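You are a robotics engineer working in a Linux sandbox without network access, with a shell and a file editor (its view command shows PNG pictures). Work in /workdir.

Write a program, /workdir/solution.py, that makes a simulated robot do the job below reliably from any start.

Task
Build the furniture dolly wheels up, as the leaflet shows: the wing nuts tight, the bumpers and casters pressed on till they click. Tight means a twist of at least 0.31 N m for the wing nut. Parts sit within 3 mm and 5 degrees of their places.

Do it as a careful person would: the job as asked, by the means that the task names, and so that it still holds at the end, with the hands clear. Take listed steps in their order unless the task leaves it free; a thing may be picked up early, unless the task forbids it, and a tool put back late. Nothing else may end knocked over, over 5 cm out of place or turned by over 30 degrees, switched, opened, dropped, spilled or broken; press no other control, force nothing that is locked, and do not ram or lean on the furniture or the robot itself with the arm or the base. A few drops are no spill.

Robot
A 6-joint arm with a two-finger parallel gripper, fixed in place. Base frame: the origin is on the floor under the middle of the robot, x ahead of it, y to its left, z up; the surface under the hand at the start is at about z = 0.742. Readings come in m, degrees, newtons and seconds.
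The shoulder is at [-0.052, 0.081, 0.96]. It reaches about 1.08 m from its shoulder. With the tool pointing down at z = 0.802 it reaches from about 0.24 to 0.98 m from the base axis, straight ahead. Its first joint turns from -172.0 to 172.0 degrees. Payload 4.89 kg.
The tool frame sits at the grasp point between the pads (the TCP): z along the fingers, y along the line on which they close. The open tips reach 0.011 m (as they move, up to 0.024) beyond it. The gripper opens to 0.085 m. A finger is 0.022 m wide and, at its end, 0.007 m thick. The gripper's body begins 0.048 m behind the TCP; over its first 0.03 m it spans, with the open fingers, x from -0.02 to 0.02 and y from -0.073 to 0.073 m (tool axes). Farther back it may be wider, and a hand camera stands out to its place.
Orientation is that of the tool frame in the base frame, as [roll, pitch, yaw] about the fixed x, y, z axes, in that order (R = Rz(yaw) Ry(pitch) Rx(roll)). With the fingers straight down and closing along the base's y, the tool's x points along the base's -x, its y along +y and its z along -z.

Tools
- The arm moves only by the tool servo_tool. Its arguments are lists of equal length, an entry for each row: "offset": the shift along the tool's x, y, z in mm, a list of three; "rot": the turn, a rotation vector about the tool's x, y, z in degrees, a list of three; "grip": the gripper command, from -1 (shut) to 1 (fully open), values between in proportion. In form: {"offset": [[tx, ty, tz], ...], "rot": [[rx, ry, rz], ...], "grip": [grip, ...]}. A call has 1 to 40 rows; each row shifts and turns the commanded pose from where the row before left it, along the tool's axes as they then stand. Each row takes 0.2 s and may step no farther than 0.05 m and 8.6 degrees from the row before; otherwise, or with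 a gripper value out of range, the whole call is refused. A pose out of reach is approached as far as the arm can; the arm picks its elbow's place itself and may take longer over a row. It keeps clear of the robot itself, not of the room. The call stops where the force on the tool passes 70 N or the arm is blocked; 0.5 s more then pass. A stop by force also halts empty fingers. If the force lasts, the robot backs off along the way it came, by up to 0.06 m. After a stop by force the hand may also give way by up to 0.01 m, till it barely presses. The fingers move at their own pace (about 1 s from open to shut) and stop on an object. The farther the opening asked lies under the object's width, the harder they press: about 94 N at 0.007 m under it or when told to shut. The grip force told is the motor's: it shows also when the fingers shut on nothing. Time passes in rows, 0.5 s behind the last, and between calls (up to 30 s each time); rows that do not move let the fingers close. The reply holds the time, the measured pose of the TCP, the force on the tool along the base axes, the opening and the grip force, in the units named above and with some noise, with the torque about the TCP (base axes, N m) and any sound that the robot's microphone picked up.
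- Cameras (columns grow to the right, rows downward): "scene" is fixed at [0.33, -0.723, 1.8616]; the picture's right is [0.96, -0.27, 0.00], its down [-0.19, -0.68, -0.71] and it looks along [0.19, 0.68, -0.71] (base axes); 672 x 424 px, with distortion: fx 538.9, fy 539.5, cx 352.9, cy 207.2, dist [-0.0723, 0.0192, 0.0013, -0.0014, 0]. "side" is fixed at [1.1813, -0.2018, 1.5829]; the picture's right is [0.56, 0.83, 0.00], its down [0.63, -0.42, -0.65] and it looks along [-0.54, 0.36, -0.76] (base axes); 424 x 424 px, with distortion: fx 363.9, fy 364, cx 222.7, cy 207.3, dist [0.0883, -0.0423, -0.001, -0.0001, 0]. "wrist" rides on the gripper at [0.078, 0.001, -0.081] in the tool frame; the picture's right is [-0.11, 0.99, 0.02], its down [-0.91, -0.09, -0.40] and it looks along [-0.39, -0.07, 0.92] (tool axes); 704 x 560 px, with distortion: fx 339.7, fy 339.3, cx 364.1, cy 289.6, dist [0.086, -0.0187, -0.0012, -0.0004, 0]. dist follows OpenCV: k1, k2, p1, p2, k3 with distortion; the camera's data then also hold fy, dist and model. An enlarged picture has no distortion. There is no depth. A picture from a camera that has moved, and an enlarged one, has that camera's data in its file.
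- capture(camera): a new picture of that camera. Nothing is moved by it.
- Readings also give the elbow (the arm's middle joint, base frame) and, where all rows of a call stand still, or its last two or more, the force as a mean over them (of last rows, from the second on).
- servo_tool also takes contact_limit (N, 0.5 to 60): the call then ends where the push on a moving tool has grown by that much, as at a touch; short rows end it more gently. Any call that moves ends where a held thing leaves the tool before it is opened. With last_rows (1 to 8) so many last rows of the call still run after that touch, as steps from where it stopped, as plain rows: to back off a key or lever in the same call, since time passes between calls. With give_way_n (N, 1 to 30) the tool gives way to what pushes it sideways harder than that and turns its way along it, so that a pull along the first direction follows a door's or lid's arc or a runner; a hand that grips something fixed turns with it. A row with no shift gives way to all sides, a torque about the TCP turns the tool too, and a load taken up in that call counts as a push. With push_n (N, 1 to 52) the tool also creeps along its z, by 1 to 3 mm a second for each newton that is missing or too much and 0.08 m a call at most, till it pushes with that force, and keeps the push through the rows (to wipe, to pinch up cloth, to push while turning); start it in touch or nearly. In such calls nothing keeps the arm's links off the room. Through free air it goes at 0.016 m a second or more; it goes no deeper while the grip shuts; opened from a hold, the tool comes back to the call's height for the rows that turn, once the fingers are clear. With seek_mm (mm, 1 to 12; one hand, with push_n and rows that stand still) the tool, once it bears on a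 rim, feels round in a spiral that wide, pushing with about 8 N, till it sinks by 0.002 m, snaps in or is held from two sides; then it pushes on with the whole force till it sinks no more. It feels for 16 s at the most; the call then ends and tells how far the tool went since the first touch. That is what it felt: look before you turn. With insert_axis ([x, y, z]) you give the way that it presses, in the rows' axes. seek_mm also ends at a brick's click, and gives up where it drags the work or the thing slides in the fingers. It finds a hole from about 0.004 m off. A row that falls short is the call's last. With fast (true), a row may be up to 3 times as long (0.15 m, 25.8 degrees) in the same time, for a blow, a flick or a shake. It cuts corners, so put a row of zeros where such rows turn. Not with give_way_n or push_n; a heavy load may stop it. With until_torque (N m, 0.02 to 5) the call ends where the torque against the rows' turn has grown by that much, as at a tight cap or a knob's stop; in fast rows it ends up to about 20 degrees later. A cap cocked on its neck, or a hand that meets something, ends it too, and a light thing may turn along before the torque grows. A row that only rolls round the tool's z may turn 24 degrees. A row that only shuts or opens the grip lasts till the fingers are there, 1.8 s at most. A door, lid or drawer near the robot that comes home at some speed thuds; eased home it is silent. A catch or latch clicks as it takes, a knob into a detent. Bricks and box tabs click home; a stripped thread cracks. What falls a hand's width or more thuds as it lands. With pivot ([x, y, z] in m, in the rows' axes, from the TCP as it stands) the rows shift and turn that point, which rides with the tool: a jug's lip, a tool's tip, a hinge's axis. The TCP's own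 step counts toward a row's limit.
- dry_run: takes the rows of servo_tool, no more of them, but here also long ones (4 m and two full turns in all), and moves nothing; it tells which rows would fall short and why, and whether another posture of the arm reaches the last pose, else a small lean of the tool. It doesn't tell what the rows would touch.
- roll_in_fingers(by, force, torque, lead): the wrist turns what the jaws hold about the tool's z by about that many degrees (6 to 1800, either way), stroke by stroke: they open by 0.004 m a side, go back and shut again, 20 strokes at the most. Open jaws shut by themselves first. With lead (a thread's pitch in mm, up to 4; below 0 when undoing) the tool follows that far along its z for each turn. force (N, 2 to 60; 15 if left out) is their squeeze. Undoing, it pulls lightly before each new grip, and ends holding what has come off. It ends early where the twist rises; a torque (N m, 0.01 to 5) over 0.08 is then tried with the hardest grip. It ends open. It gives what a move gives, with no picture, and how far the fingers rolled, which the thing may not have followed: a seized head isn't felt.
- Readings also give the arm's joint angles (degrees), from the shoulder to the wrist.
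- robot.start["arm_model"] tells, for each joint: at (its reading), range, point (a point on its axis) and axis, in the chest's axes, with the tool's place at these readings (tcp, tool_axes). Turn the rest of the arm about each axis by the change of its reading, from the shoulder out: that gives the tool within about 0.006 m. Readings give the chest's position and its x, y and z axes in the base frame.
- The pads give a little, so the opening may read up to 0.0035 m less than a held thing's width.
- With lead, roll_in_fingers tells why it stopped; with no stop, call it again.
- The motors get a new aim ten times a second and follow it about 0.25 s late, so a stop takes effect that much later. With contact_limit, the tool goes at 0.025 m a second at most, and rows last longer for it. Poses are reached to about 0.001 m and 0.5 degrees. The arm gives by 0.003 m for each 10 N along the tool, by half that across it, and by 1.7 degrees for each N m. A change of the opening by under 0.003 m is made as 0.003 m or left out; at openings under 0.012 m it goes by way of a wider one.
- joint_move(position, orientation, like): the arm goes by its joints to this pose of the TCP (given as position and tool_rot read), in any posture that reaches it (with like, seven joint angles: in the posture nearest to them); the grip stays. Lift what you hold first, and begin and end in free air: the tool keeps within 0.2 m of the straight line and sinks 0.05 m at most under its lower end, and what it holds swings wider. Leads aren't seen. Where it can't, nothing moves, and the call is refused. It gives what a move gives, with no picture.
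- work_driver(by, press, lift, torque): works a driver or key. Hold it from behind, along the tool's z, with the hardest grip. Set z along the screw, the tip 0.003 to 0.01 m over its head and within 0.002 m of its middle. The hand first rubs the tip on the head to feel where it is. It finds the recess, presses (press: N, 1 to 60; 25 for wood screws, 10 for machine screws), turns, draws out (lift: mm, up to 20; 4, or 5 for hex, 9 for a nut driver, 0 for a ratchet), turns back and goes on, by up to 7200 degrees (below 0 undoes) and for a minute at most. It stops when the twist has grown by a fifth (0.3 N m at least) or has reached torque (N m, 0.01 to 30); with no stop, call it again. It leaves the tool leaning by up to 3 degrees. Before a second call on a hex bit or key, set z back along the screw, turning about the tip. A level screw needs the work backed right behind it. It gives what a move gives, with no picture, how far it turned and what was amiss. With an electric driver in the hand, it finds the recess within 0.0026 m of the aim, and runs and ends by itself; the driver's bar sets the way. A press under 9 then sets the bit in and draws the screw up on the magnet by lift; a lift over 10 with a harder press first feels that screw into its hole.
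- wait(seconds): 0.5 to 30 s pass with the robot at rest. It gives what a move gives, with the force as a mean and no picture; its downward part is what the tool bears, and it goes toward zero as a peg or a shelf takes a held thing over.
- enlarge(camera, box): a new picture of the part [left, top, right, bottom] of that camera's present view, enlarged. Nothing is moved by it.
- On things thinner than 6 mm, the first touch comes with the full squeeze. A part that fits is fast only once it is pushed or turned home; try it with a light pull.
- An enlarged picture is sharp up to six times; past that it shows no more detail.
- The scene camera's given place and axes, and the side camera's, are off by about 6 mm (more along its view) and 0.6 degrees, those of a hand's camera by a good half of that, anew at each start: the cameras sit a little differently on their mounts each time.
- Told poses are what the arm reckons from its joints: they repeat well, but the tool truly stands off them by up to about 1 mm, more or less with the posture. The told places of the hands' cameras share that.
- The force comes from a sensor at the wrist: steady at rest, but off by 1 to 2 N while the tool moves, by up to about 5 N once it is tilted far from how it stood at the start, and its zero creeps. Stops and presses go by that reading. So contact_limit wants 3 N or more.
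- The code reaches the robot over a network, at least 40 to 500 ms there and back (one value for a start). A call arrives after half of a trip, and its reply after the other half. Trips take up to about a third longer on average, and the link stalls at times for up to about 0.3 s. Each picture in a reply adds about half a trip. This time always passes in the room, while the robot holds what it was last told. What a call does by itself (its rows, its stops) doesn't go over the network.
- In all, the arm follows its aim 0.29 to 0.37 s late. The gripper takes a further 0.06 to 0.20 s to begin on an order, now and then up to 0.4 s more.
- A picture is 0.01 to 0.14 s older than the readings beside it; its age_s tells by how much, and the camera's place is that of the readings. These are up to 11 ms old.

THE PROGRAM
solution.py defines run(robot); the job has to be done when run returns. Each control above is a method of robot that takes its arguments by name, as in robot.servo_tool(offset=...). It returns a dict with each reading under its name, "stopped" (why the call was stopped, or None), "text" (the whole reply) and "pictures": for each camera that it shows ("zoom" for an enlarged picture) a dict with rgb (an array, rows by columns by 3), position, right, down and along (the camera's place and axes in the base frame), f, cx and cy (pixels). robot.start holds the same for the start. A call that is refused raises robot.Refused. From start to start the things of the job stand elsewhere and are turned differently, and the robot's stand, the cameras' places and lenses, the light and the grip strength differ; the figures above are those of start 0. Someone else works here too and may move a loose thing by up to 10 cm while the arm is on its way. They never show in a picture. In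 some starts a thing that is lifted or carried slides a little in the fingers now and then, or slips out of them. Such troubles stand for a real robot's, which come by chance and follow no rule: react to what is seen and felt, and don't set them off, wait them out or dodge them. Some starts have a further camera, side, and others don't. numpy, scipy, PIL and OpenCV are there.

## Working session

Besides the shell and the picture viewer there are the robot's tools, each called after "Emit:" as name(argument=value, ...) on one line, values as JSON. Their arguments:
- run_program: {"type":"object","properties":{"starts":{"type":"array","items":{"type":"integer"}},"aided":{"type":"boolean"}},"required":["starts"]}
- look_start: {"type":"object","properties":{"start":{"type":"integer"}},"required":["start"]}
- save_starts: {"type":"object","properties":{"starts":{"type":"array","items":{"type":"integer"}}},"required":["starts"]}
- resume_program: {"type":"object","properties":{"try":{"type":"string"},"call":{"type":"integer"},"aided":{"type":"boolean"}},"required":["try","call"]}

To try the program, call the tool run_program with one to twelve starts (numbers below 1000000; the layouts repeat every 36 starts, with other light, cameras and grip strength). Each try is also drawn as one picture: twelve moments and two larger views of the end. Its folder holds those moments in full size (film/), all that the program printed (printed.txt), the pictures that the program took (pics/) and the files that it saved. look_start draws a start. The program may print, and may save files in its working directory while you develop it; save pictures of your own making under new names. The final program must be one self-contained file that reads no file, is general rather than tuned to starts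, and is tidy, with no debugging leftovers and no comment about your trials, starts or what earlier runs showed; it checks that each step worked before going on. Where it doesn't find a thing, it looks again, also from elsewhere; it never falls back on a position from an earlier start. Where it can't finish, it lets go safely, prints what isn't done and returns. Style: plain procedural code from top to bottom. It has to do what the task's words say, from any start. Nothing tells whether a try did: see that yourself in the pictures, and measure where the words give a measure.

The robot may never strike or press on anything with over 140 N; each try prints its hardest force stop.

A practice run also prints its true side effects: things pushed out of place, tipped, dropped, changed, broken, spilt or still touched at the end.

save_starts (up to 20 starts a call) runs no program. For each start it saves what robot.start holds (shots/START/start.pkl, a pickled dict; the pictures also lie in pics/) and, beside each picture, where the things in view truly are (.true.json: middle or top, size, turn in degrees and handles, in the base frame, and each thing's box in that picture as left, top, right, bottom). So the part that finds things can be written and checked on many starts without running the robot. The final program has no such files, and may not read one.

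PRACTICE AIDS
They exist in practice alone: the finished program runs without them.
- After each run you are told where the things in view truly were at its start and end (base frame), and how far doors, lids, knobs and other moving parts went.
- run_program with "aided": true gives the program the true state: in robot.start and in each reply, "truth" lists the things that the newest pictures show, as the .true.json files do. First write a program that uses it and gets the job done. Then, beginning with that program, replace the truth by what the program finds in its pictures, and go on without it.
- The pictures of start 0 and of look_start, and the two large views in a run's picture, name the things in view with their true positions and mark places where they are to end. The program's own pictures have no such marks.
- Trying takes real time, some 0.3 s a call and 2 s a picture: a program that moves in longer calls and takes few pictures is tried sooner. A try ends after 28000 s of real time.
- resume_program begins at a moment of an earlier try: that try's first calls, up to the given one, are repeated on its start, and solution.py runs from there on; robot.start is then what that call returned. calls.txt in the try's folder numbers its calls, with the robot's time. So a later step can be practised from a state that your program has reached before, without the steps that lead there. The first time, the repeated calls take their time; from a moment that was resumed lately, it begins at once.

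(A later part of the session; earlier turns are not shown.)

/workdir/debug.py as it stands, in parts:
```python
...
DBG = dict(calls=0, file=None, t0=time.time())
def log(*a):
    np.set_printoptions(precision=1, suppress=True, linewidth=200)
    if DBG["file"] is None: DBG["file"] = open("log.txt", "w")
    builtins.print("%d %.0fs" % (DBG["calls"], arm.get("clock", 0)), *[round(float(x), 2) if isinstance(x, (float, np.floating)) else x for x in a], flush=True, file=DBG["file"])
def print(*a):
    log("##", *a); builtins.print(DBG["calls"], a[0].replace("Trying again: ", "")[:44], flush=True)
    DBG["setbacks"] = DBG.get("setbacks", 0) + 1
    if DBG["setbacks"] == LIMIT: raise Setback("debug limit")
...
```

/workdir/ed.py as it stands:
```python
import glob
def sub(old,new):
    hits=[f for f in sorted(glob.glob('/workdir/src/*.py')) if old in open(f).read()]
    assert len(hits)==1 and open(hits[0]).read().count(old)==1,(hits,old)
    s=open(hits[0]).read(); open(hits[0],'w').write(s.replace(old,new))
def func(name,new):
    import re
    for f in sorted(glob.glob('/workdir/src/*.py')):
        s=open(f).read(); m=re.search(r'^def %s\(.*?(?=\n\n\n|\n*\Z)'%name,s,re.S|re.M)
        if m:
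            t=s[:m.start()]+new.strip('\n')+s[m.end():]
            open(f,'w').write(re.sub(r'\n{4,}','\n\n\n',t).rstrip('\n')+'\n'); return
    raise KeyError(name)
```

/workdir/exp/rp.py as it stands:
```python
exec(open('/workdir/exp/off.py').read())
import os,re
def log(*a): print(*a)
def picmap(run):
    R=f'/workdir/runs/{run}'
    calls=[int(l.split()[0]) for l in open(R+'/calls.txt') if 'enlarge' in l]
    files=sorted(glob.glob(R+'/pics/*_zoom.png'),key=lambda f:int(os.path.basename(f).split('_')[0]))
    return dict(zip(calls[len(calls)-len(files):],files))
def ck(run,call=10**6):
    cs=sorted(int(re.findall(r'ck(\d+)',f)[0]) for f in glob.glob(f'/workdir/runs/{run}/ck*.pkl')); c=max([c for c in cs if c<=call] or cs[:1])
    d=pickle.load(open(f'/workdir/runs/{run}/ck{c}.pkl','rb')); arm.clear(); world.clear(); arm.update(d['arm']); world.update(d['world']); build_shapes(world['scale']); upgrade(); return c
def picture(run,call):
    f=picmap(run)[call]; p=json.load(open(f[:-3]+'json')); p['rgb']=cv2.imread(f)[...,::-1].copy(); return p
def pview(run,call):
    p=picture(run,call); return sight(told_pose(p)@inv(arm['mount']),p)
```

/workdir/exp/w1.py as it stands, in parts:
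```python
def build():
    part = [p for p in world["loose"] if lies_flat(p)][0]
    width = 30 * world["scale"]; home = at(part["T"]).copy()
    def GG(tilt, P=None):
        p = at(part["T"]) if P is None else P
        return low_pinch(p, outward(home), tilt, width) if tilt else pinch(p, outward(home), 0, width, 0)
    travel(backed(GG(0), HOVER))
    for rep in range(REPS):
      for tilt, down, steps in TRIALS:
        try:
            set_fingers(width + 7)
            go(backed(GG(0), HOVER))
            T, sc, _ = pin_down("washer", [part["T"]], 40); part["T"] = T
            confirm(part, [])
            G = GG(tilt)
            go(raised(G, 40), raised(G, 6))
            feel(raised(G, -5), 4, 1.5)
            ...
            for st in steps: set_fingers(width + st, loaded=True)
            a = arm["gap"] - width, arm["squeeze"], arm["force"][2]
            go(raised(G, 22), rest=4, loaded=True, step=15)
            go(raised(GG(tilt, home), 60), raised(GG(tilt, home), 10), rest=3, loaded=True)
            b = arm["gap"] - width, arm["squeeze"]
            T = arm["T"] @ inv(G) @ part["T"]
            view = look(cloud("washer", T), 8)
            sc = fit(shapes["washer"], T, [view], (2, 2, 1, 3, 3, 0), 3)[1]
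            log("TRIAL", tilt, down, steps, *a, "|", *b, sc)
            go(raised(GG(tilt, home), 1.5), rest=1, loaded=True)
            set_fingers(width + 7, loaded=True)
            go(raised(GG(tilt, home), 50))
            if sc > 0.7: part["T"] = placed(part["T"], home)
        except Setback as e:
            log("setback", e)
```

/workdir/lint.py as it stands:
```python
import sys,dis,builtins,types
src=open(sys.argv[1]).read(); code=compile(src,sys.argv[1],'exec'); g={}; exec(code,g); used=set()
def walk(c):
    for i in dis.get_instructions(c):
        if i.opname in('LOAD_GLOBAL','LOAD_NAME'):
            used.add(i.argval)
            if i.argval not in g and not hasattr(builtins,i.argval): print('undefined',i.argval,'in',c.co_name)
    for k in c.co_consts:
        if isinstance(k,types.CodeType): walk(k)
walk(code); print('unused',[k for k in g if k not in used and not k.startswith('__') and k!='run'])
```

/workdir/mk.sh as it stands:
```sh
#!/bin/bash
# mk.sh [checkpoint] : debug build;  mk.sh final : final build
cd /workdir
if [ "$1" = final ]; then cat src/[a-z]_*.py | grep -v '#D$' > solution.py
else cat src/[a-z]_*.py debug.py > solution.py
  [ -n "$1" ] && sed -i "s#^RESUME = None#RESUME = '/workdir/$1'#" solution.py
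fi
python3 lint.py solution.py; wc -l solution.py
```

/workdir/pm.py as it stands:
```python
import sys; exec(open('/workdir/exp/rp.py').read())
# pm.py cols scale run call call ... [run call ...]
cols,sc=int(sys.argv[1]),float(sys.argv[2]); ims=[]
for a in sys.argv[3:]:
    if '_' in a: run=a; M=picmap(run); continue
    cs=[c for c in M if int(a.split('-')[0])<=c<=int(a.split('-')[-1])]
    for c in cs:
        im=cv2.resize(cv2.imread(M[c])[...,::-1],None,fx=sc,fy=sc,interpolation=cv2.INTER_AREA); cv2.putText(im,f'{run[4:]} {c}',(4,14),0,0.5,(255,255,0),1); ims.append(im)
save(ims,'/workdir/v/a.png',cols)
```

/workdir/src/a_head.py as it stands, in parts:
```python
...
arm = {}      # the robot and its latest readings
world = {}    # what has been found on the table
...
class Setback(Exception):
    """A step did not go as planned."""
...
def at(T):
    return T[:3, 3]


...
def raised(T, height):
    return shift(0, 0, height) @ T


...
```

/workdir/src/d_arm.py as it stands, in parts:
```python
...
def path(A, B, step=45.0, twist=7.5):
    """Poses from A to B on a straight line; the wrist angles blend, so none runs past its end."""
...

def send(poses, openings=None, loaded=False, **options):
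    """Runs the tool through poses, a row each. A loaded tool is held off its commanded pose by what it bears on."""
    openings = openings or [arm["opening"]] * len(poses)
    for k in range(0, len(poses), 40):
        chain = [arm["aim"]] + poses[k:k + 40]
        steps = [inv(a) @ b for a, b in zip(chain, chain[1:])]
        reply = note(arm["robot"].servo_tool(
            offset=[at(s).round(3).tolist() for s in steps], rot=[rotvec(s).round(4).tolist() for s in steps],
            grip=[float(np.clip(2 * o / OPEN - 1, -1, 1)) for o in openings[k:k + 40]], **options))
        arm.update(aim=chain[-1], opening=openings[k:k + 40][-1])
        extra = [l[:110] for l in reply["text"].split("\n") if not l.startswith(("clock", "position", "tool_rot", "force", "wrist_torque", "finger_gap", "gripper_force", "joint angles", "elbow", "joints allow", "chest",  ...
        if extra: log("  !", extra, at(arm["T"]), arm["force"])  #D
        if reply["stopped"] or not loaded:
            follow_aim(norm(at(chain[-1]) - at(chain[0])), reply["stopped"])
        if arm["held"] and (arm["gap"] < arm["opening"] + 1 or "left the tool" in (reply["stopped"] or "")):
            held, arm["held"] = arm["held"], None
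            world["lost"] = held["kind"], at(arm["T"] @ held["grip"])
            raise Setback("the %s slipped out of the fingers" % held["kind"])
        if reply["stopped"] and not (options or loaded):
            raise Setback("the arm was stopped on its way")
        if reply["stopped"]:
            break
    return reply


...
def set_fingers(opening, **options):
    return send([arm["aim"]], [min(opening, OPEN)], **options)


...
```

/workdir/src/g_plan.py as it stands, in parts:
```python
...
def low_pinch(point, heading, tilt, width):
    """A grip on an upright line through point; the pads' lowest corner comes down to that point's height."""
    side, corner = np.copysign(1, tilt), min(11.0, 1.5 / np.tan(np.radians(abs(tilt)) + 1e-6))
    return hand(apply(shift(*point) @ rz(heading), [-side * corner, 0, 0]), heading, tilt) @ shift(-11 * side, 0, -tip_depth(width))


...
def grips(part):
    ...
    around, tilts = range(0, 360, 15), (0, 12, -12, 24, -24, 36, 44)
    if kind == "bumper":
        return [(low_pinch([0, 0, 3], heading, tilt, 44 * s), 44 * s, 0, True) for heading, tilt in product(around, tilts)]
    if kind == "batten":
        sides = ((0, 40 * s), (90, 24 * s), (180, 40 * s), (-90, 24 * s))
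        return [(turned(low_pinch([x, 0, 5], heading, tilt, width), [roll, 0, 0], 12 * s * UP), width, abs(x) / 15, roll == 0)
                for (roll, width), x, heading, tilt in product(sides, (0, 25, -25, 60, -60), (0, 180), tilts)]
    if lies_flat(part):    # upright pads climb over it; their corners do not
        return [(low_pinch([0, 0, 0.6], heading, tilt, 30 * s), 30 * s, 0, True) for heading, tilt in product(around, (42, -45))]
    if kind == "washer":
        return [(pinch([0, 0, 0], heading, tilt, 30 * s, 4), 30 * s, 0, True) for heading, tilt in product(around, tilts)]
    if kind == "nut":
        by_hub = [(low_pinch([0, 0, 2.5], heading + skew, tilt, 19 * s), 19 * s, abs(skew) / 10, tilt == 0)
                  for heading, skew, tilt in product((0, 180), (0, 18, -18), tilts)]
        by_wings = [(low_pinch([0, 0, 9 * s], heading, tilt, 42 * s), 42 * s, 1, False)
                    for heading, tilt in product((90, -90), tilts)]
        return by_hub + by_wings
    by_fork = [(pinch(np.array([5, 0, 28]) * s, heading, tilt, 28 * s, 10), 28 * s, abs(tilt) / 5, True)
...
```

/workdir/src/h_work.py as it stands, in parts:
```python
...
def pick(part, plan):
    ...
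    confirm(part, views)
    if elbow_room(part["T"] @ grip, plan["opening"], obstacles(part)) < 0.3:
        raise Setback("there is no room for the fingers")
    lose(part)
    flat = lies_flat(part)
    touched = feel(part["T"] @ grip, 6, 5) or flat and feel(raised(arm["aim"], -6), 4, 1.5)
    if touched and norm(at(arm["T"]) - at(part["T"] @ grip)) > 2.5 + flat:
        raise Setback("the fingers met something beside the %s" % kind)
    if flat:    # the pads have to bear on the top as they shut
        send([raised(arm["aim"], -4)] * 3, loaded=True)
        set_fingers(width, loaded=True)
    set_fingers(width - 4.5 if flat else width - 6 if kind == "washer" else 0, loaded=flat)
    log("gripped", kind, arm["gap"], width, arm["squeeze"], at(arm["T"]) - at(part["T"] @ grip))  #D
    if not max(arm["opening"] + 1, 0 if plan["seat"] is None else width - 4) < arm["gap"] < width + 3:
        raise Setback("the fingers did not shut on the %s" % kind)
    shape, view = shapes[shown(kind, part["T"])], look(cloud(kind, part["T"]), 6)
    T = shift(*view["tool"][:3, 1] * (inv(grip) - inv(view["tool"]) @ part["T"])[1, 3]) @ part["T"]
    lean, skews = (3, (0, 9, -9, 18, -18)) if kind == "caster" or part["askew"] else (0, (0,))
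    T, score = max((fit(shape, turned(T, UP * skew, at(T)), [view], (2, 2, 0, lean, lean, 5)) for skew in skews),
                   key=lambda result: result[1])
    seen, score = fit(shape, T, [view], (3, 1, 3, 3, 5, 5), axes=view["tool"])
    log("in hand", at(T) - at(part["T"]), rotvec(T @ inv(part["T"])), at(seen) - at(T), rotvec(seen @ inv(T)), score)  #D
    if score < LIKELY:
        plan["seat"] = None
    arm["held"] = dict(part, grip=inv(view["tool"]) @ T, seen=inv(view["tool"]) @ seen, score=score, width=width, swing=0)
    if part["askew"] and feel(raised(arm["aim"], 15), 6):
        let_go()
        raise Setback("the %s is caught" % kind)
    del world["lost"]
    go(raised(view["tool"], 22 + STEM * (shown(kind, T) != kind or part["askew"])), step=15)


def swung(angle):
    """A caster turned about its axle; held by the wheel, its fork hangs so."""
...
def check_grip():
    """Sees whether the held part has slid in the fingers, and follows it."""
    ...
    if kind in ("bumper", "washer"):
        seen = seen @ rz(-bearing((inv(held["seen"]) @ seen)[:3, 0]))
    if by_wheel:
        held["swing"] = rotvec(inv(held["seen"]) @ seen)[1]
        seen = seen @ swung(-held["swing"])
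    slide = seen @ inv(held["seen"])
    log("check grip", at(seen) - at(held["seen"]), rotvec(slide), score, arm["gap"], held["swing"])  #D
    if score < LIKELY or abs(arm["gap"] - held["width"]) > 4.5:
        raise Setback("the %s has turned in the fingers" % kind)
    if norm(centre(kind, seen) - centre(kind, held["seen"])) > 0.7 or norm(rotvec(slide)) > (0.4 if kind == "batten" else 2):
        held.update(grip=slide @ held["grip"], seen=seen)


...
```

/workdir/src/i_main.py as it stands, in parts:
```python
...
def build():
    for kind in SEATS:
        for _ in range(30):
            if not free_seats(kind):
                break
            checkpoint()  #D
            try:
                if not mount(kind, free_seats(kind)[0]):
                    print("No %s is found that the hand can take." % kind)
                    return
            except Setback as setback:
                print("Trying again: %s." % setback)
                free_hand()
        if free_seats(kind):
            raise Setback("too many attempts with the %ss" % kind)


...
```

Emit:
resume_program(try="028_start8", call=558)

```text
start 8: the program ran to its end; ended at 1683 s after 724 calls; force stops 2, the hardest at 70 N; side effects: none; picture: runs/029_start8/film.png
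truly, at the start (base frame, m): caster batten middle [0.534, 0.538, 0.754], turned 26.0 degrees; caster batten middle [0.663, 0.74, 0.754], turned -147.0 degrees; washer middle [0.733, -0.018, 0.762], turned 123.0 degrees; washer middle [0.802, 0.024, 0.762], turned 123.0 degrees; washer middle [0.871, 0.065, 0.762], turned 137.0 degrees; washer middle [0.941, 0.108, 0.762], turned -39.0 degrees; corner bumper middle [0.454, 0.583, 0.749], turned -41.0 degrees; wing nut middle [0.628, 0.079, 0.752], turned 82.0 degrees; caster middle [1.022, 0.212, 0.757], turned 67.0 degrees; corner bumper middle [0.416, 0.786, 0.749], turned 60.0 degrees; wing nut middle [0.894, -0.02, 0.76], turned 46.0 degrees; caster middle [0.764, 0.087, 0.779], turned -59.0 degrees; corner bumper middle [0.359, 0.627, 0.749], turned 2.0 degrees; wing nut middle [0.665, -0.04, 0.752], turned -67.0 degrees; caster middle [0.817, 0.424, 0.757], turned 17.0 degrees; corner bumper middle [0.605, 0.833, 0.749], turned 131.0 degrees
truly, at the end (base frame, m): caster batten middle [0.728, 0.37, 0.772], turned -60.0 degrees; caster batten middle [0.62, 0.306, 0.772], turned 120.0 degrees; washer middle [0.703, 0.411, 0.784], turned 163.0 degrees; washer middle [0.567, 0.62, 0.742], turned 4.0 degrees; washer middle [0.871, 0.065, 0.762], turned 137.0 degrees; washer middle [0.941, 0.108, 0.762], turned -39.0 degrees; corner bumper middle [0.86, 0.242, 0.767], turned -81.0 degrees; wing nut middle [0.628, 0.079, 0.752], turned 82.0 degrees; caster middle [1.022, 0.212, 0.757], turned 67.0 degrees; corner bumper middle [0.667, 0.128, 0.767], turned -1.0 degrees; wing nut middle [0.894, -0.02, 0.76], turned 46.0 degrees; caster middle [0.764, 0.087, 0.779], turned -59.0 degrees; corner bumper middle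 [0.487, 0.435, 0.767], turned 115.0 degrees; wing nut middle [0.665, -0.04, 0.752], turned -67.0 degrees; caster middle [0.817, 0.424, 0.757], turned 17.0 degrees; corner bumper middle [0.68, 0.548, 0.767], turned 144.0 degrees
1282 Not done: 3 x washer, 4 x nut, 4 x caster.
```

```bash
cd /workdir && grep -e TRIAL -e setback runs/029_start8/log.txt | cut -d' ' -f4- | sort -s -k1,4
```

```text
-45 4 (1, -3.2) -2.38 0.8 9.34 | -2.38 0.5 1.0
-45 4 (1, -3.2) -2.38 10.6 -2.4 | -2.38 10.9 1.0
-45 4 (1, -3.2) -2.98 0.1 -2.4 | -2.98 0.1 0.02
-45 4 (1, -3.2) -2.98 0.1 -1.58 | -2.98 0.0 0.06
0 3 (2, -2.2) -2.38 3.6 9.18 | -2.38 2.7 1.0
0 3 (2, -2.2) -2.38 1.5 9.14 | -2.38 0.6 1.0
0 3 (2, -2.2) -2.98 0.7 10.61 | -2.98 0.0 0.14
0 3 (2, -2.2) -2.68 0.6 10.04 | -2.98 0.0 0.18
20 4 (1, -3.2) -2.38 5.2 11.38 | -2.38 4.0 0.98
20 4 (1, -3.2) -2.38 1.9 10.55 | -2.38 1.7 1.0
20 4 (1, -3.2) -2.68 5.8 10.65 | -4.18 0.0 0.16
20 4 (1, -3.2) -2.68 7.1 10.0 | -4.18 0.0 0.15
20 4 (2, -2.2) -2.38 2.2 11.36 | -2.38 2.5 0.99
20 4 (2, -2.2) -2.38 1.5 11.96 | -2.38 0.4 1.0
20 4 (2, -2.2) -2.38 4.5 10.86 | -2.98 0.1 0.2
20 4 (2, -2.2) -1.78 5.4 10.19 | -2.98 0.0 0.13
42 1.5 (1, -3.2) -2.38 9.5 6.31 | -2.38 9.3 1.0
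42 1.5 (1, -3.2) -2.38 8.0 6.41 | -2.38 7.4 1.0
42 1.5 (1, -3.2) -4.18 1.6 7.18 | -4.18 0.0 0.44
42 1.5 (1, -3.2) -2.38 1.1 5.36 | -2.68 0.0 0.11
42 10 (0, -4.5) -1.78 12.0 4.81 | -3.58 0.0 0.11
42 10 (0, -4.5) -2.38 18.5 24.11 | -2.38 17.4 1.0
42 10 (0, -4.5) -4.78 5.5 22.8 | -5.98 0.1 0.66
42 10 (0, -4.5) -4.78 5.7 21.52 | -5.98 0.1 0.12
42 10 (1, -3.2) -2.38 14.3 5.25 | -2.38 14.1 0.99
42 10 (1, -3.2) -2.38 3.1 22.99 | -2.68 0.3 0.1
42 10 (1, -3.2) -2.68 6.7 22.59 | -4.18 0.0 0.35
42 10 (1, -3.2) -2.38 5.7 20.93 | -3.58 0.0 0.13
42 4 (0, -4.5) -4.18 0.1 12.31 | -4.18 0.1 0.21
42 4 (0, -4.5) -2.38 22.9 12.88 | -2.38 22.9 1.0
42 4 (0, -4.5) -1.78 19.7 11.63 | -5.98 0.0 0.23
42 4 (0, -4.5) -3.58 10.4 11.42 | -5.98 0.0 0.57
42 4 (1, -3.2) -2.98 0.0 12.27 | -2.98 0.0 0.47
42 4 (1, -3.2) -2.38 10.6 12.33 | -2.38 10.8 1.0
42 4 (1, -3.2) -3.88 0.2 11.46 | -3.88 0.1 0.39
42 4 (1, -3.2) -2.38 1.5 10.76 | -2.68 0.0 0.09
42 4 (2, -2.2) -1.78 10.0 12.01 | -1.78 9.6 1.0
42 4 (2, -2.2) -2.38 6.0 12.0 | -2.38 5.7 1.0
42 4 (2, -2.2) -1.78 3.8 11.67 | -2.98 0.0 0.49
42 4 (2, -2.2) -1.48 5.2 10.15 | -2.68 0.1 0.09
8 4 (1, -3.2) -2.68 0.1 11.94 | -2.68 0.0 0.16
8 4 (1, -3.2) -2.68 8.3 11.66 | -2.68 7.5 1.0
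8 4 (1, -3.2) -4.18 0.0 11.72 | -4.18 0.1 0.2
8 4 (1, -3.2) -5.08 0.6 10.0 | -1.78 0.1 0.19
8 4 (2, -2.2) -2.68 4.0 11.59 | -2.68 3.3 1.0
8 4 (2, -2.2) -2.68 2.3 11.05 | -2.68 2.3 1.0
8 4 (2, -2.2) -1.78 5.9 10.44 | -2.98 0.0 0.22
8 4 (2, -2.2) -2.38 4.3 9.71 | -2.98 0.0 0.18
```

```bash
cd /workdir && grep -v checkpoint runs/029_start8/log.txt | awk '$1>=870 && $1<=985' | cut -c1-140; sed -n '925,945p' runs/029_start8/calls.txt | cut -c1-100 | head -5; python3 pm.py 6 0.27 029_start8 $(grep -e "confirm" runs/029_start8/log.txt | awk '$1>=860 && $1<=955 {printf "%s ", $1}') $(grep -e "TRIAL" runs/029_start8/log.txt | awk '$1>=868 && $1<=962 {printf "%s ", $1}')
```

```text
871 1132s TRIAL 8 4 (1, -3.2) -2.68 8.3 11.66 | -2.68 7.5 1.0
878 1138s confirm washer [0. 0. 0.] [ 0.  -0.  -0.1] 1.0
886 1151s TRIAL 8 4 (2, -2.2) -2.68 2.3 11.05 | -2.68 2.3 1.0
893 1157s confirm washer [0. 0. 0.] [ 0.  -0.  -0.1] 1.0
901 1169s TRIAL 0 3 (2, -2.2) -2.38 1.5 9.14 | -2.38 0.6 1.0
908 1175s confirm washer [ 0.  -0.1  0. ] [ 0.  -0.  -0.1] 0.99
912 1183s   ! ['stopped in row 1: the held thing left the tool; the commanded pose is now the measured one'] [515.  563.1 764.9] [2.  3.7 8.
915 1188s   ! ['out of reach, approached as far as the arm can: row 1 (row 1: joint 3 at its end (1 is at the shoulder); short'] [515.  561.
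916 1188s TRIAL -45 4 (1, -3.2) -2.38 10.6 -2.4 | -2.38 10.9 1.0
919 1191s   ! ['out of reach, approached as far as the arm can: row 2 (row 2: joint 3 at its end (1 is at the shoulder); short'] [513.1 559.
923 1194s confirm washer [ 0. -0.  0.] [ 0. -0.  0.] 1.0
929 1204s   ! ['stopped in row 3: the held thing left the tool; the commanded pose is now the measured one'] [506.2 549.5 786.2] [ 0.1 -0.7 
931 1207s TRIAL 42 4 (0, -4.5) -1.78 19.7 11.63 | -5.98 0.0 0.23
938 1214s confirm washer [0.  0.1 0. ] [ 0. -0. -0.] 1.0
946 1228s TRIAL 42 4 (1, -3.2) -3.88 0.2 11.46 | -3.88 0.1 0.39
953 1235s confirm washer [-0.  -0.1  0. ] [ 0.  -0.   0.1] 0.99
959 1245s   ! ['stopped in row 3: the held thing left the tool; the commanded pose is now the measured one'] [527.3 568.8 786.1] [ 0.2 -0.7 
961 1248s TRIAL 42 4 (2, -2.2) -1.78 3.8 11.67 | -2.98 0.0 0.49
968 1255s confirm washer [ 0. -0.  0.] [ 0. -0.  0.] 1.0
974 1265s   ! ['stopped in row 4: the held thing left the tool; the commanded pose is now the measured one'] [528.3 570.1 785.6] [-0.2  0.2 
976 1268s TRIAL 42 10 (0, -4.5) -4.78 5.5 22.8 | -5.98 0.1 0.66
983 1275s confirm washer [ 0.  -0.1  0. ] [ 0.  -0.   0.1] 1.0
925 1199.5 s servo_tool
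926 1200.8 s servo_tool
927 1202.2 s servo_tool
928 1203.5 s servo_tool
929 1204.4 s servo_tool
```

View /workdir/v/a.png

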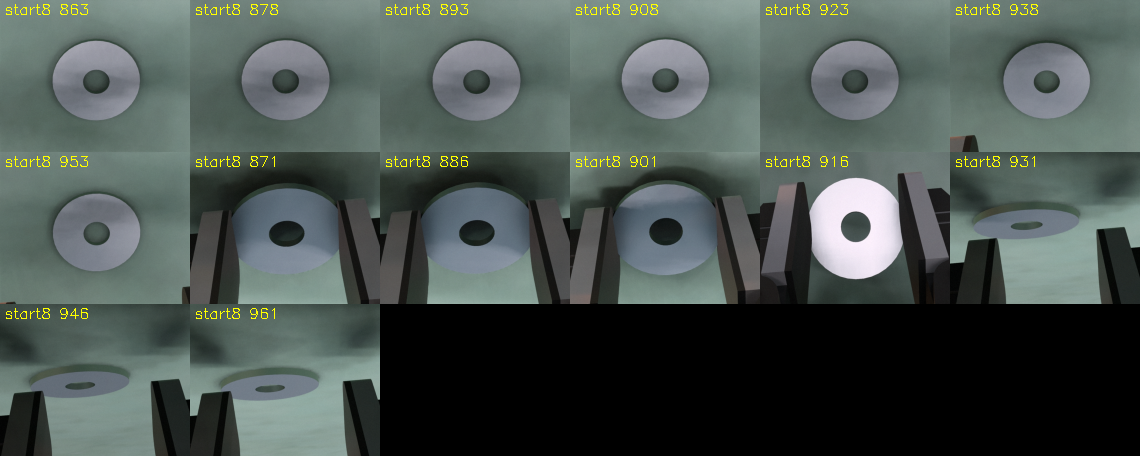

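```bash
cd /workdir && grep -n -i -B3 "force" runs/029_start8/log.txt | cut -c1-230 | head -12; ls runs/029_start8/film; python3 - <<'EOF'
import cv2,glob,numpy as np
fs=sorted(glob.glob('/workdir/runs/029_start8/film/*'))
ims=[cv2.resize(cv2.imread(fs[k]),(400,260),interpolation=cv2.INTER_AREA) for k in (3,8,10)]
cv2.imwrite('/workdir/v/a.png',np.hstack(ims))
EOF
```

```text
88-1088 1409s confirm washer [0. 0. 0.] [ 0.  -0.   0.1] 1.0
89-1089 1412s   ! ['out of reach, approached as far as the arm can: row 6 (row 6: joint 3 at its end (1 is at the shoulder); short'] [545.1 592.2 811. ] [ 1.4  0.9 -2.5]
90-1094 1426s   ! ['out of reach, approached as far as the arm can: row 1 (row 1: joint 3 at its end (1 is at the shoulder); short'] [534.8 580.1 767.5] [ 0.6  0.9 -2.4]
91:1095 1428s   ! ['stopped in row 9: the force on the tool passed its limit at 70 N (the readings are from after the stop); the c'] [503.5 548.7 766.2] [11.  18.7 56.3]
--
124-1268 1652s confirm washer [ 0. -0.  0.] [ 0.  -0.   0.2] 1.0
125-1269 1654s   ! ['out of reach, approached as far as the arm can: row 5 (row 5: joint 3 at its end (1 is at the shoulder); short'] [569.2 624.1 817. ] [ 0.5  0.7 -1.6]
126-1274 1668s   ! ['out of reach, approached as far as the arm can: row 1 (row 1: joint 3 at its end (1 is at the shoulder); short'] [554.7 606.3 779.5] [ 0.6  0.9 -1.7]
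127:1275 1670s   ! ['stopped in row 9: the force on the tool passed its limit at 70 N (the readings are from after the stop); the c'] [497.4 542.3 766.7] [0.4 1.2 0.9]
00_273s.png
01_339s.png
02_403s.png
03_472s.png
04_556s.png
05_654s.png
06_807s.png
07_944s.png
08_1103s.png
09_1288s.png
10_1506s.png
11_1683s.png
```

View /workdir/v/a.png

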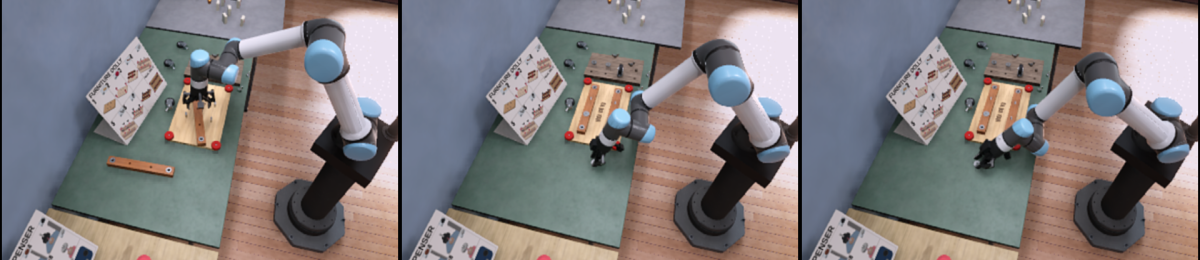

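```bash
cd /workdir && ./mk.sh runs/028_start8/ck558.pkl && sed -e 's/outward(home), tilt, width)/outward(home) + DBG["h"], tilt, width)/' -e 's/for tilt, down, steps in TRIALS/for DBG["h"], tilt, down, steps in TRIALS/' -e 's/log("TRIAL", tilt, down, steps,/log("TRIAL", DBG["h"],/' exp/w1.py >> solution.py; cat >> solution.py <<'EOF'
REPS = 1
TRIALS = [(h, 36, 3, (1, -3.3)) for h in range(-36, 37, 3)]
EOF
```

```text
unused []
1900 solution.py
```

Emit:
resume_program(try="028_start8", call=558)

```text
start 8: the program ran to its end; ended at 1224 s after 379 calls; force stops 0; side effects: none; picture: runs/030_start8/film.png
truly, at the start (base frame, m): caster batten middle [0.534, 0.538, 0.754], turned 26.0 degrees; caster batten middle [0.663, 0.74, 0.754], turned -147.0 degrees; washer middle [0.733, -0.018, 0.762], turned 123.0 degrees; washer middle [0.802, 0.024, 0.762], turned 123.0 degrees; washer middle [0.871, 0.065, 0.762], turned 137.0 degrees; washer middle [0.941, 0.108, 0.762], turned -39.0 degrees; corner bumper middle [0.454, 0.583, 0.749], turned -41.0 degrees; wing nut middle [0.628, 0.079, 0.752], turned 82.0 degrees; caster middle [1.022, 0.212, 0.757], turned 67.0 degrees; corner bumper middle [0.416, 0.786, 0.749], turned 60.0 degrees; wing nut middle [0.894, -0.02, 0.76], turned 46.0 degrees; caster middle [0.764, 0.087, 0.779], turned -59.0 degrees; corner bumper middle [0.359, 0.627, 0.749], turned 2.0 degrees; wing nut middle [0.665, -0.04, 0.752], turned -67.0 degrees; caster middle [0.817, 0.424, 0.757], turned 17.0 degrees; corner bumper middle [0.605, 0.833, 0.749], turned 131.0 degrees
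truly, at the end (base frame, m): 
937 Not done: 3 x washer, 4 x nut, 4 x caster.
```

```bash
cd /workdir && grep -e TRIAL -e setback runs/030_start8/log.txt | awk '{printf "%s: %s %s > %s %s | ", $4,$5,$6,$10,$11}'
```

```text
-36: -5.08 0.0 > 0.1 0.22 | -33: -2.38 5.6 > 0.1 0.19 | -30: -5.08 0.7 > 0.1 0.33 | -27: -3.58 0.1 > 0.0 0.39 | -24: -1.78 11.9 > 0.0 0.45 | -21: -1.78 57.3 > 0.0 0.31 | -18: -2.38 9.3 > 8.9 0.98 | -15: -2.38 14.4 > 13.3 0.97 | -12: -2.38 16.8 > 16.6 1.0 | -9: -2.38 10.7 > 10.8 1.0 | -6: -2.38 5.1 > 5.0 0.99 | -3: -2.38 7.9 > 0.1 0.09 | 0: -2.38 14.4 > 13.9 0.98 | 3: -2.38 8.0 > 0.1 0.09 | 6: -2.38 5.3 > 5.5 1.0 | 9: -2.38 11.7 > 12.0 1.0 | 12: -1.78 11.1 > 0.1 0.11 | 15: 0.02 0.1 > 10.7 1.0 | 18: -1.78 7.5 > 7.6 1.0 | 21: -1.78 11.9 > 10.9 0.99 | 24: -3.58 0.2 > 0.1 0.12 | 27: -2.38 12.5 > 10.4 1.0 | 30: -2.38 5.4 > 4.7 1.0 | 33: -1.78 3.4 > 3.3 1.0 | 36: -1.78 7.3 > 0.1 0.09 | 
```

```bash
cd /workdir && cat > /tmp/e6.py <<'EOF'
import sys; sys.path.insert(0,'/workdir')
from ed import *
sub('''        if arm["held"] and (arm["gap"] < arm["opening"] + 1 or "left the tool" in (reply["stopped"] or "")):
            held, arm["held"] = arm["held"], None
            world["lost"] = held["kind"], at(arm["T"] @ held["grip"])
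            raise Setback("the %s slipped out of the fingers" % held["kind"])
''','''        if arm["held"] and (arm["gap"] < max(1, arm["held"]["width"] - 5) or "left the tool" in (reply["stopped"] or "")):
            raise slipped()
''')
sub('''def send(poses,''','''def slipped():
    """Notes that the hand has lost its load, and where."""
    held, arm["held"] = arm["held"], None
    world["lost"] = held["kind"], at(arm["T"] @ held["grip"])
    return Setback("the %s slipped out of the fingers" % held["kind"])


def send(poses,''')
sub('''        return [(low_pinch([0, 0, 0.6], heading, tilt, 30 * s), 30 * s, 0, True) for heading, tilt in product(around, (42, -45))]
''','''        return [(low_pinch([0, 0, 0.6], heading, tilt, 30 * s), 30 * s, (36 - abs(tilt)) / 5, True)
                for heading, tilt in product(around, (36, -36, 20, -20, 8))]
''')
sub('''    if flat:    # the pads have to bear on the top as they shut
        send([raised(arm["aim"], -4)] * 3, loaded=True)
        set_fingers(width, loaded=True)
    set_fingers(width - 4.5 if flat else width - 6 if kind == "washer" else 0, loaded=flat)
''','''    if flat:    # the pads have to bear on the top as they shut, and a hard squeeze flips the washer out
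        send([raised(arm["aim"], -3)] * 3, loaded=True)
        set_fingers(width + 1, loaded=True)
    set_fingers(width - 3.3 if flat else width - 6 if kind == "washer" else 0, loaded=flat)
''')
sub('''    if not max(arm["opening"] + 1, 0 if plan["seat"] is None else width - 4) < arm["gap"] < width + 3:''',
    '''    if not (2 if plan["seat"] is None and kind != "washer" else width - 4) < arm["gap"] < width + 3:''')
sub('''score=score, width=width, swing=0)''','''score=score, swing=0,
                       width=min(width, arm["gap"] + 3))''')
sub('''or part["askew"])), step=15)
''','''or part["askew"])), step=15)
    if flat:
        check_grip()
''')
sub('''        raise Setback("the %s has turned in the fingers" % kind)''',
    '''        raise slipped() if arm["squeeze"] < 2 else Setback("the %s has turned in the fingers" % kind)''')
sub("for _ in range(30):","for _ in range(40):")
EOF
python3 /tmp/e6.py && ./mk.sh && grep -n "left the tool" -B1 -A1 src/d_arm.py
```

```text
unused []
1909 solution.py
106-            follow_aim(norm(at(chain[-1]) - at(chain[0])), reply["stopped"])
107:        if arm["held"] and (arm["gap"] < max(1, arm["held"]["width"] - 5) or "left the tool" in (reply["stopped"] or "")):
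108-            raise slipped()
```

```bash
cd /workdir && cat > /tmp/e7.py <<'EOF'
import sys; sys.path.insert(0,'/workdir')
from ed import *
sub('''arm["gap"] < max(1, arm["held"]["width"] - 5) or''','''arm["gap"] < arm["held"]["least"] or''')
sub('''score=score, swing=0,
                       width=min(width, arm["gap"] + 3))''','''score=score, swing=0,
                       width=width, least=width - 5 if kind == "washer" else 1)''')
EOF
python3 /tmp/e7.py && python3 - <<'EOF'
s=open('/workdir/debug.py').read()
s=s.replace('''log("##", *a); builtins.print(DBG["calls"], a[0].replace("Trying again: ", "")[:44], flush=True)''','''log("##", *a)
    if not a[0].startswith("Trying"): builtins.print(DBG["calls"], DBG.get("setbacks", 0), a[0][:44], flush=True); return''')
open('/workdir/debug.py','w').write(s)
EOF
cat > sb.sh <<'EOF'
#!/bin/bash
# sb.sh batch : setbacks of each run, short
for r in /workdir/runs/$1_*; do echo -n "$(basename $r): "; grep -h '##' $r/log.txt | grep -v "not on its place" | sed -E 's/ [0-9]+s ## (Trying again: )?(the )?/ /; s/ out of the fingers//; s/forced drop/FD/; s/is not where it was seen/moved/; s/fingers did not shut on the/noshut/; s/\.$//' | tr '\n' ';' | cut -c1-${2:-700}; echo; done
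EOF
chmod +x sb.sh; ./mk.sh && echo 'DROPS.update(bumper=1, batten=1, washer=1, nut=2, caster=2); LIMIT = 36' >> solution.py
```

```text
unused []
1910 solution.py
```

Emit:
run_program(starts=[2,15,7,0,4,13])

```text
start 2: the program ran to its end; ended at 1681 s after 1125 calls; force stops 0; side effects: none; picture: runs/031_start2/film.png
truly, at the start (base frame, m): caster batten middle [0.351, 0.624, 0.75], turned 48.0 degrees; caster batten middle [0.312, 0.688, 0.75], turned 45.0 degrees; washer middle [0.71, 0.094, 0.758], turned -46.0 degrees; washer middle [0.772, 0.156, 0.758], turned 128.0 degrees; washer middle [0.831, 0.217, 0.758], turned -45.0 degrees; washer middle [0.893, 0.277, 0.758], turned 117.0 degrees; corner bumper middle [0.224, 0.829, 0.744], turned -152.0 degrees; wing nut middle [0.823, 0.162, 0.756], turned -58.0 degrees; caster middle [0.653, 0.15, 0.777], turned -45.0 degrees; corner bumper middle [0.148, 0.667, 0.744], turned -22.0 degrees; wing nut middle [0.992, 0.315, 0.748], turned -67.0 degrees; caster middle [0.714, 0.211, 0.777], turned -45.0 degrees; corner bumper middle [0.511, 0.829, 0.744], turned 133.0 degrees; wing nut middle [0.902, 0.045, 0.748], turned -116.0 degrees; caster middle [0.914, 0.423, 0.753], turned -125.0 degrees; corner bumper middle [0.426, 0.877, 0.744], turned 69.0 degrees
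truly, at the end (base frame, m): caster batten middle [0.608, 0.493, 0.769], turned -44.0 degrees; caster batten middle [0.514, 0.398, 0.769], turned -45.0 degrees; washer middle [0.477, 0.434, 0.782], turned -39.0 degrees; washer middle [0.571, 0.529, 0.782], turned 158.0 degrees; washer middle [0.645, 0.457, 0.782], turned -15.0 degrees; washer middle [0.551, 0.361, 0.782], turned 156.0 degrees; corner bumper middle [0.613, 0.226, 0.764], turned 124.0 degrees; wing nut middle [0.477, 0.433, 0.795], turned 86.0 degrees; caster middle [0.512, 0.587, 0.798], turned -44.0 degrees; corner bumper middle [0.781, 0.398, 0.764], turned -97.0 degrees; wing nut middle [0.551, 0.361, 0.795], turned 68.0 degrees; caster middle [0.71, 0.394, 0.798], turned -44.0 degrees; corner bumper middle [0.509, 0.664, 0.764], turned 177.0 degrees; wing nut middle [0.645, 0.457, 0.795], turned 73.0 degrees; caster middle [0.418, 0.492, 0.798], turned -44.0 degrees; corner bumper middle [0.341, 0.492, 0.764], turned 54.0 degrees
1125 14 The dolly is built.

start 15: the program ran to its end; ended at 2003 s after 1123 calls; force stops 0; side effects: none; picture: runs/031_start15/film.png
truly, at the start (base frame, m): caster batten middle [0.627, 0.253, 0.757], turned 5.0 degrees; caster batten middle [0.604, 0.323, 0.757], turned 5.0 degrees; washer middle [0.512, -0.363, 0.765], turned 108.0 degrees; washer middle [0.593, -0.35, 0.765], turned -61.0 degrees; washer middle [0.672, -0.336, 0.765], turned -76.0 degrees; washer middle [0.752, -0.321, 0.765], turned 99.0 degrees; corner bumper middle [0.675, 0.527, 0.752], turned -169.0 degrees; wing nut middle [0.509, -0.486, 0.755], turned -21.0 degrees; caster middle [0.457, -0.189, 0.759], turned 114.0 degrees; corner bumper middle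 [0.499, 0.402, 0.752], turned 103.0 degrees; wing nut middle [0.59, -0.521, 0.755], turned 40.0 degrees; caster middle [0.705, -0.511, 0.759], turned 11.0 degrees; corner bumper middle [0.418, 0.495, 0.752], turned -170.0 degrees; wing nut middle [0.888, -0.28, 0.755], turned -104.0 degrees; caster middle [0.8, 0.082, 0.759], turned 47.0 degrees; corner bumper middle [0.787, 0.426, 0.752], turned 81.0 degrees
truly, at the end (base frame, m): caster batten middle [0.667, 0.0, 0.775], turned -75.0 degrees; caster batten middle [0.547, -0.033, 0.775], turned -75.0 degrees; washer middle [0.654, 0.046, 0.787], turned 105.0 degrees; washer middle [0.535, 0.014, 0.787], turned -31.0 degrees; washer middle [0.68, -0.046, 0.787], turned -59.0 degrees; washer middle [0.56, -0.079, 0.787], turned 115.0 degrees; corner bumper middle [0.668, 0.183, 0.77], turned 167.0 degrees; wing nut middle [0.655, 0.046, 0.799], turned 178.0 degrees; caster middle [0.701, -0.127, 0.802], turned -75.0 degrees; corner bumper middle [0.761, -0.157, 0.77], turned 52.0 degrees; wing nut middle [0.68, -0.046, 0.799], turned -12.0 degrees; caster middle [0.515, 0.088, 0.802], turned -75.0 degrees; corner bumper middle [0.546, -0.216, 0.77], turned 96.0 degrees; wing nut middle [0.56, -0.079, 0.799], turned -28.0 degrees; caster middle [0.582, -0.16, 0.802], turned -75.0 degrees; corner bumper middle [0.454, 0.125, 0.77], turned 66.0 degrees
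1123 16 The dolly is built.

start 7: the program ran to its end; ended at 1165 s after 912 calls; force stops 0; side effects: none; picture: runs/031_start7/film.png
truly, at the start (base frame, m): caster batten middle [0.07, 0.645, 0.749], turned 57.0 degrees; caster batten middle [-0.025, 0.692, 0.749], turned 52.0 degrees; washer middle [0.462, 0.178, 0.757], turned -53.0 degrees; washer middle [0.505, 0.239, 0.757], turned -47.0 degrees; washer middle [0.548, 0.299, 0.757], turned 141.0 degrees; washer middle [0.591, 0.359, 0.757], turned -41.0 degrees; corner bumper middle [-0.126, 0.665, 0.745], turned -60.0 degrees; wing nut middle [0.732, 0.371, 0.748], turned -174.0 degrees; caster middle [0.213, 0.347, 0.752], turned 145.0 degrees; corner bumper middle [-0.124, 0.766, 0.745], turned 126.0 degrees; wing nut middle [0.684, 0.198, 0.748], turned 1.0 degrees; caster middle [0.45, 0.278, 0.773], turned -35.0 degrees; corner bumper middle [-0.017, 0.889, 0.745], turned 22.0 degrees; wing nut middle [0.62, 0.559, 0.748], turned -4.0 degrees; caster middle [0.741, 0.274, 0.752], turned -159.0 degrees; corner bumper middle [0.09, 0.92, 0.745], turned 158.0 degrees
truly, at the end (base frame, m): caster batten middle [0.347, 0.56, 0.766], turned 130.0 degrees; caster batten middle [0.259, 0.486, 0.766], turned 130.0 degrees; washer middle [0.345, 0.505, 0.755], turned -97.0 degrees; washer middle [0.505, 0.239, 0.757], turned -47.0 degrees; washer middle [0.548, 0.299, 0.757], turned 141.0 degrees; washer middle [0.591, 0.359, 0.757], turned -41.0 degrees; corner bumper middle [0.12, 0.581, 0.762], turned 43.0 degrees; wing nut middle [0.732, 0.371, 0.748], turned -174.0 degrees; caster middle [0.213, 0.347, 0.752], turned 145.0 degrees; corner bumper middle [0.487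, 0.464, 0.762], turned 76.0 degrees; wing nut middle [0.684, 0.198, 0.748], turned 1.0 degrees; caster middle [0.45, 0.278, 0.773], turned -35.0 degrees; corner bumper middle [0.329, 0.332, 0.762], turned -38.0 degrees; wing nut middle [0.62, 0.559, 0.748], turned -4.0 degrees; caster middle [0.741, 0.274, 0.752], turned -159.0 degrees; corner bumper middle [0.277, 0.713, 0.762], turned 147.0 degrees
909 36 Giving up: debug limit.
912 36 Not done: 4 x washer, 4 x nut, 4 x caster.

start 0: the program ran to its end; ended at 3506 s after 1739 calls; force stops 0; side effects: none; picture: runs/031_start0/film.png
truly, at the start (base frame, m): caster batten middle [0.403, 0.501, 0.755], turned 30.0 degrees; caster batten middle [0.353, 0.588, 0.755], turned 35.0 degrees; washer middle [0.632, -0.079, 0.764], turned -31.0 degrees; washer middle [0.695, -0.026, 0.764], turned 135.0 degrees; washer middle [0.761, 0.028, 0.764], turned 120.0 degrees; washer middle [0.822, 0.08, 0.764], turned -45.0 degrees; corner bumper middle [0.243, 0.635, 0.75], turned 12.0 degrees; wing nut middle [0.701, -0.192, 0.753], turned 83.0 degrees; caster middle [0.583, -0.02, 0.781], turned -50.0 degrees; corner bumper middle [0.379, 0.713, 0.75], turned -139.0 degrees; wing nut middle [0.962, -0.05, 0.753], turned -158.0 degrees; caster middle [0.426, 0.166, 0.758], turned -37.0 degrees; corner bumper middle [0.596, 0.783, 0.75], turned 166.0 degrees; wing nut middle [0.856, -0.152, 0.753], turned 111.0 degrees; caster middle [0.711, 0.086, 0.781], turned -50.0 degrees; corner bumper middle [0.698, 0.479, 0.75], turned 132.0 degrees
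truly, at the end (base frame, m): caster batten middle [0.613, 0.333, 0.774], turned -56.0 degrees; caster batten middle [0.507, 0.26, 0.774], turned -56.0 degrees; washer middle [0.585, 0.374, 0.786], turned -87.0 degrees; washer middle [0.478, 0.302, 0.786], turned -176.0 degrees; washer middle [0.641, 0.291, 0.786], turned 155.0 degrees; washer middle [0.534, 0.219, 0.786], turned -7.0 degrees; corner bumper middle [0.758, 0.21, 0.769], turned -94.0 degrees; wing nut middle [0.535, 0.219, 0.799], turned -122.0 degrees; caster middle [0.712, 0.179, 0.778], turned -96.0 degrees; corner bumper middle [0.567, 0.081, 0.769], turned 155.0 degrees; wing nut middle [0.641, 0.291, 0.799], turned 64.0 degrees; caster middle [0.584, 0.148, 0.802], turned -56.0 degrees; corner bumper middle [0.362, 0.383, 0.769], turned 159.0 degrees; wing nut middle [0.478, 0.301, 0.799], turned 77.0 degrees; caster middle [0.54, 0.44, 0.802], turned -56.0 degrees; corner bumper middle [0.552, 0.512, 0.769], turned 138.0 degrees
1737 25 No caster is found that the hand can take.
1739 25 Not done: 1 x caster.

start 4: the program ran to its end; ended at 1572 s after 1784 calls; force stops 0; side effects: dolly board was pushed out of place; picture: runs/031_start4/film.png
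truly, at the start (base frame, m): caster batten middle [0.473, 0.587, 0.751], turned -148.0 degrees; caster batten middle [0.358, 0.617, 0.751], turned 22.0 degrees; washer middle [0.659, -0.036, 0.759], turned -57.0 degrees; washer middle [0.727, 0.008, 0.759], turned -57.0 degrees; washer middle [0.794, 0.051, 0.759], turned -57.0 degrees; washer middle [0.861, 0.095, 0.759], turned -57.0 degrees; corner bumper middle [0.278, 0.707, 0.746], turned 134.0 degrees; wing nut middle [0.653, -0.132, 0.749], turned -163.0 degrees; caster middle [0.855, -0.11, 0.754], turned -25.0 degrees; corner bumper middle [0.642, 0.761, 0.746], turned 124.0 degrees; wing nut middle [0.892, 0.046, 0.757], turned -105.0 degrees; caster middle [0.952, -0.058, 0.754], turned -30.0 degrees; corner bumper middle [0.164, 0.663, 0.746], turned -134.0 degrees; wing nut middle [0.712, -0.175, 0.749], turned -176.0 degrees; caster middle [0.908, 0.232, 0.754], turned -41.0 degrees; corner bumper middle [0.522, 0.786, 0.746], turned 81.0 degrees
truly, at the end (base frame, m): caster batten middle [0.527, 0.292, 0.769], turned 123.0 degrees; caster batten middle [0.631, 0.359, 0.769], turned -57.0 degrees; washer middle [0.606, 0.4, 0.781], turned -17.0 degrees; washer middle [0.745, 0.047, 0.747], turned -60.0 degrees; washer middle [0.501, 0.331, 0.781], turned -27.0 degrees; washer middle [0.658, 0.319, 0.781], turned -49.0 degrees; corner bumper middle [0.582, 0.117, 0.764], turned 50.0 degrees; wing nut middle [0.653, -0.132, 0.749], turned -163.0 degrees; caster middle [0.855, -0.11, 0.754], turned -25.0 degrees; corner bumper middle [0.389, 0.413, 0.764], turned 115.0 degrees; wing nut middle [0.974, 0.088, 0.757], turned -106.0 degrees; caster middle [0.952, -0.058, 0.754], turned -30.0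 degrees; corner bumper middle [0.769, 0.238, 0.764], turned 159.0 degrees; wing nut middle [0.712, -0.175, 0.749], turned -176.0 degrees; caster middle [0.942, 0.267, 0.754], turned -9.0 degrees; corner bumper middle [0.576, 0.535, 0.764], turned 74.0 degrees
1781 36 Giving up: debug limit.
1784 36 Not done: 1 x washer, 4 x nut, 4 x caster.

start 13: the program ran to its end; ended at 2751 s after 1526 calls; force stops 0; side effects: none; picture: runs/031_start13/film.png
truly, at the start (base frame, m): caster batten middle [0.417, 0.443, 0.759], turned 32.0 degrees; caster batten middle [0.35, 0.497, 0.759], turned 35.0 degrees; washer middle [0.641, -0.115, 0.767], turned -68.0 degrees; washer middle [0.711, -0.066, 0.767], turned 125.0 degrees; washer middle [0.782, -0.02, 0.767], turned 123.0 degrees; washer middle [0.849, 0.026, 0.767], turned 134.0 degrees; corner bumper middle [0.175, 0.636, 0.754], turned -102.0 degrees; wing nut middle [0.547, -0.08, 0.757], turned 141.0 degrees; caster middle [0.512, 0.001, 0.762], turned -177.0 degrees; corner bumper middle [0.278, 0.583, 0.754], turned -54.0 degrees; wing nut middle [0.701, -0.238, 0.757], turned -56.0 degrees; caster middle [0.667, -0.004, 0.785], turned -56.0 degrees; corner bumper middle [0.266, 0.688, 0.754], turned -22.0 degrees; wing nut middle [0.898, 0.183, 0.757], turned -111.0 degrees; caster middle [0.737, 0.043, 0.785], turned -45.0 degrees; corner bumper middle [0.469, 0.741, 0.754], turned -162.0 degrees
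truly, at the end (base frame, m): caster batten middle [0.506, 0.207, 0.778], turned -59.0 degrees; caster batten middle [0.614, 0.277, 0.778], turned -57.0 degrees; washer middle [0.588, 0.319, 0.79], turned -17.0 degrees; washer middle [0.479, 0.25, 0.79], turned 169.0 degrees; washer middle [0.642, 0.234, 0.79], turned 168.0 degrees; washer middle [0.533, 0.165, 0.79], turned 160.0 degrees; corner bumper middle [0.561, 0.024, 0.773], turned 158.0 degrees; wing nut middle [0.588, 0.319, 0.803], turned 159.0 degrees; caster middle [0.577, 0.089, 0.806], turned -57.0 degrees; corner bumper middle [0.757, 0.149, 0.773], turned -112.0 degrees; wing nut middle [0.478, 0.25, 0.803], turned 149.0 degrees; caster middle [0.688, 0.161, 0.806], turned -57.0 degrees; corner bumper middle [0.559, 0.46, 0.773], turned -99.0 degrees; wing nut middle [0.532, 0.165, 0.803], turned -44.0 degrees; caster middle [0.63, 0.095, 0.784], turned 130.0 degrees; corner bumper middle [0.363, 0.335, 0.773], turned -180.0 degrees
1524 12 No caster is found that the hand can take.
1526 12 Not done: 1 x caster.
```

```bash
cd /workdir && ./sb.sh 031
```

```text
031_start0: 147 FD bumper;265 bumper moved;314 FD batten;378 FD washer;393 washer moved;414 washer slipped;439 washer slipped;454 washer moved;473 washer slipped;494 washer slipped;602 FD nut;641 FD nut;919 FD caster;973 FD caster;1119 there is no room for the fingers;1737 No caster is found that the hand can take;1739 Not done: 1 x caster;

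031_start13: 185 FD bumper;312 FD batten;465 FD washer;513 FD nut;528 FD nut;550 nut is caught;859 FD caster;889 FD caster;1524 No caster is found that the hand can take;1526 Not done: 1 x caster;

031_start15: 161 FD bumper;346 FD batten;414 FD washer;581 FD nut;667 FD nut;689 arm was stopped on its way;707 arm was stopped on its way;725 arm was stopped on its way;964 FD caster;993 FD caster;1123 The dolly is built;

031_start2: 185 FD bumper;366 FD batten;430 FD washer;632 FD nut;808 FD nut;890 FD caster;937 FD caster;1125 The dolly is built;

031_start4: 219 FD bumper;336 FD batten;421 FD washer;440 washer moved;464 washer slipped;665 washer moved;688 washer slipped;701 washer moved;725 washer slipped;882 washer moved;905 washer slipped;918 washer moved;933 fingers met something beside the washer;958 washer slipped;1116 washer moved;1139 washer slipped;1152 washer moved;1173 washer slipped;1195 washer slipped;1210 washer moved;1230 noshut washer;1255 washer slipped;1420 washer slipped;1586 washer slipped;1740 washer moved;1759 noshut washer;1781 washer slipped;1781 Giving up: debug limit;1784 Not done: 1 x washer, 4 x nut, 4 x caster;

031_start7: 169 FD bumper;187 bumper lies the other way up;414 FD washer;441 noshut washer;458 noshut washer;476 noshut washer;496 washer slipped;509 there is no room for the fingers;521 noshut washer;542 washer slipped;565 washer slipped;591 washer slipped;612 noshut washer;635 washer slipped;656 noshut washer;679 washer slipped;705 washer slipped;731 washer slipped;757 washer slipped;783 washer slipped;805 noshut washer;824 washer slipped;871 noshut washer;890 washer slipped;909 washer slipped;909 Giving up: debug limit;912 Not done: 4 x washer, 4 x nut, 4 x caster;
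```

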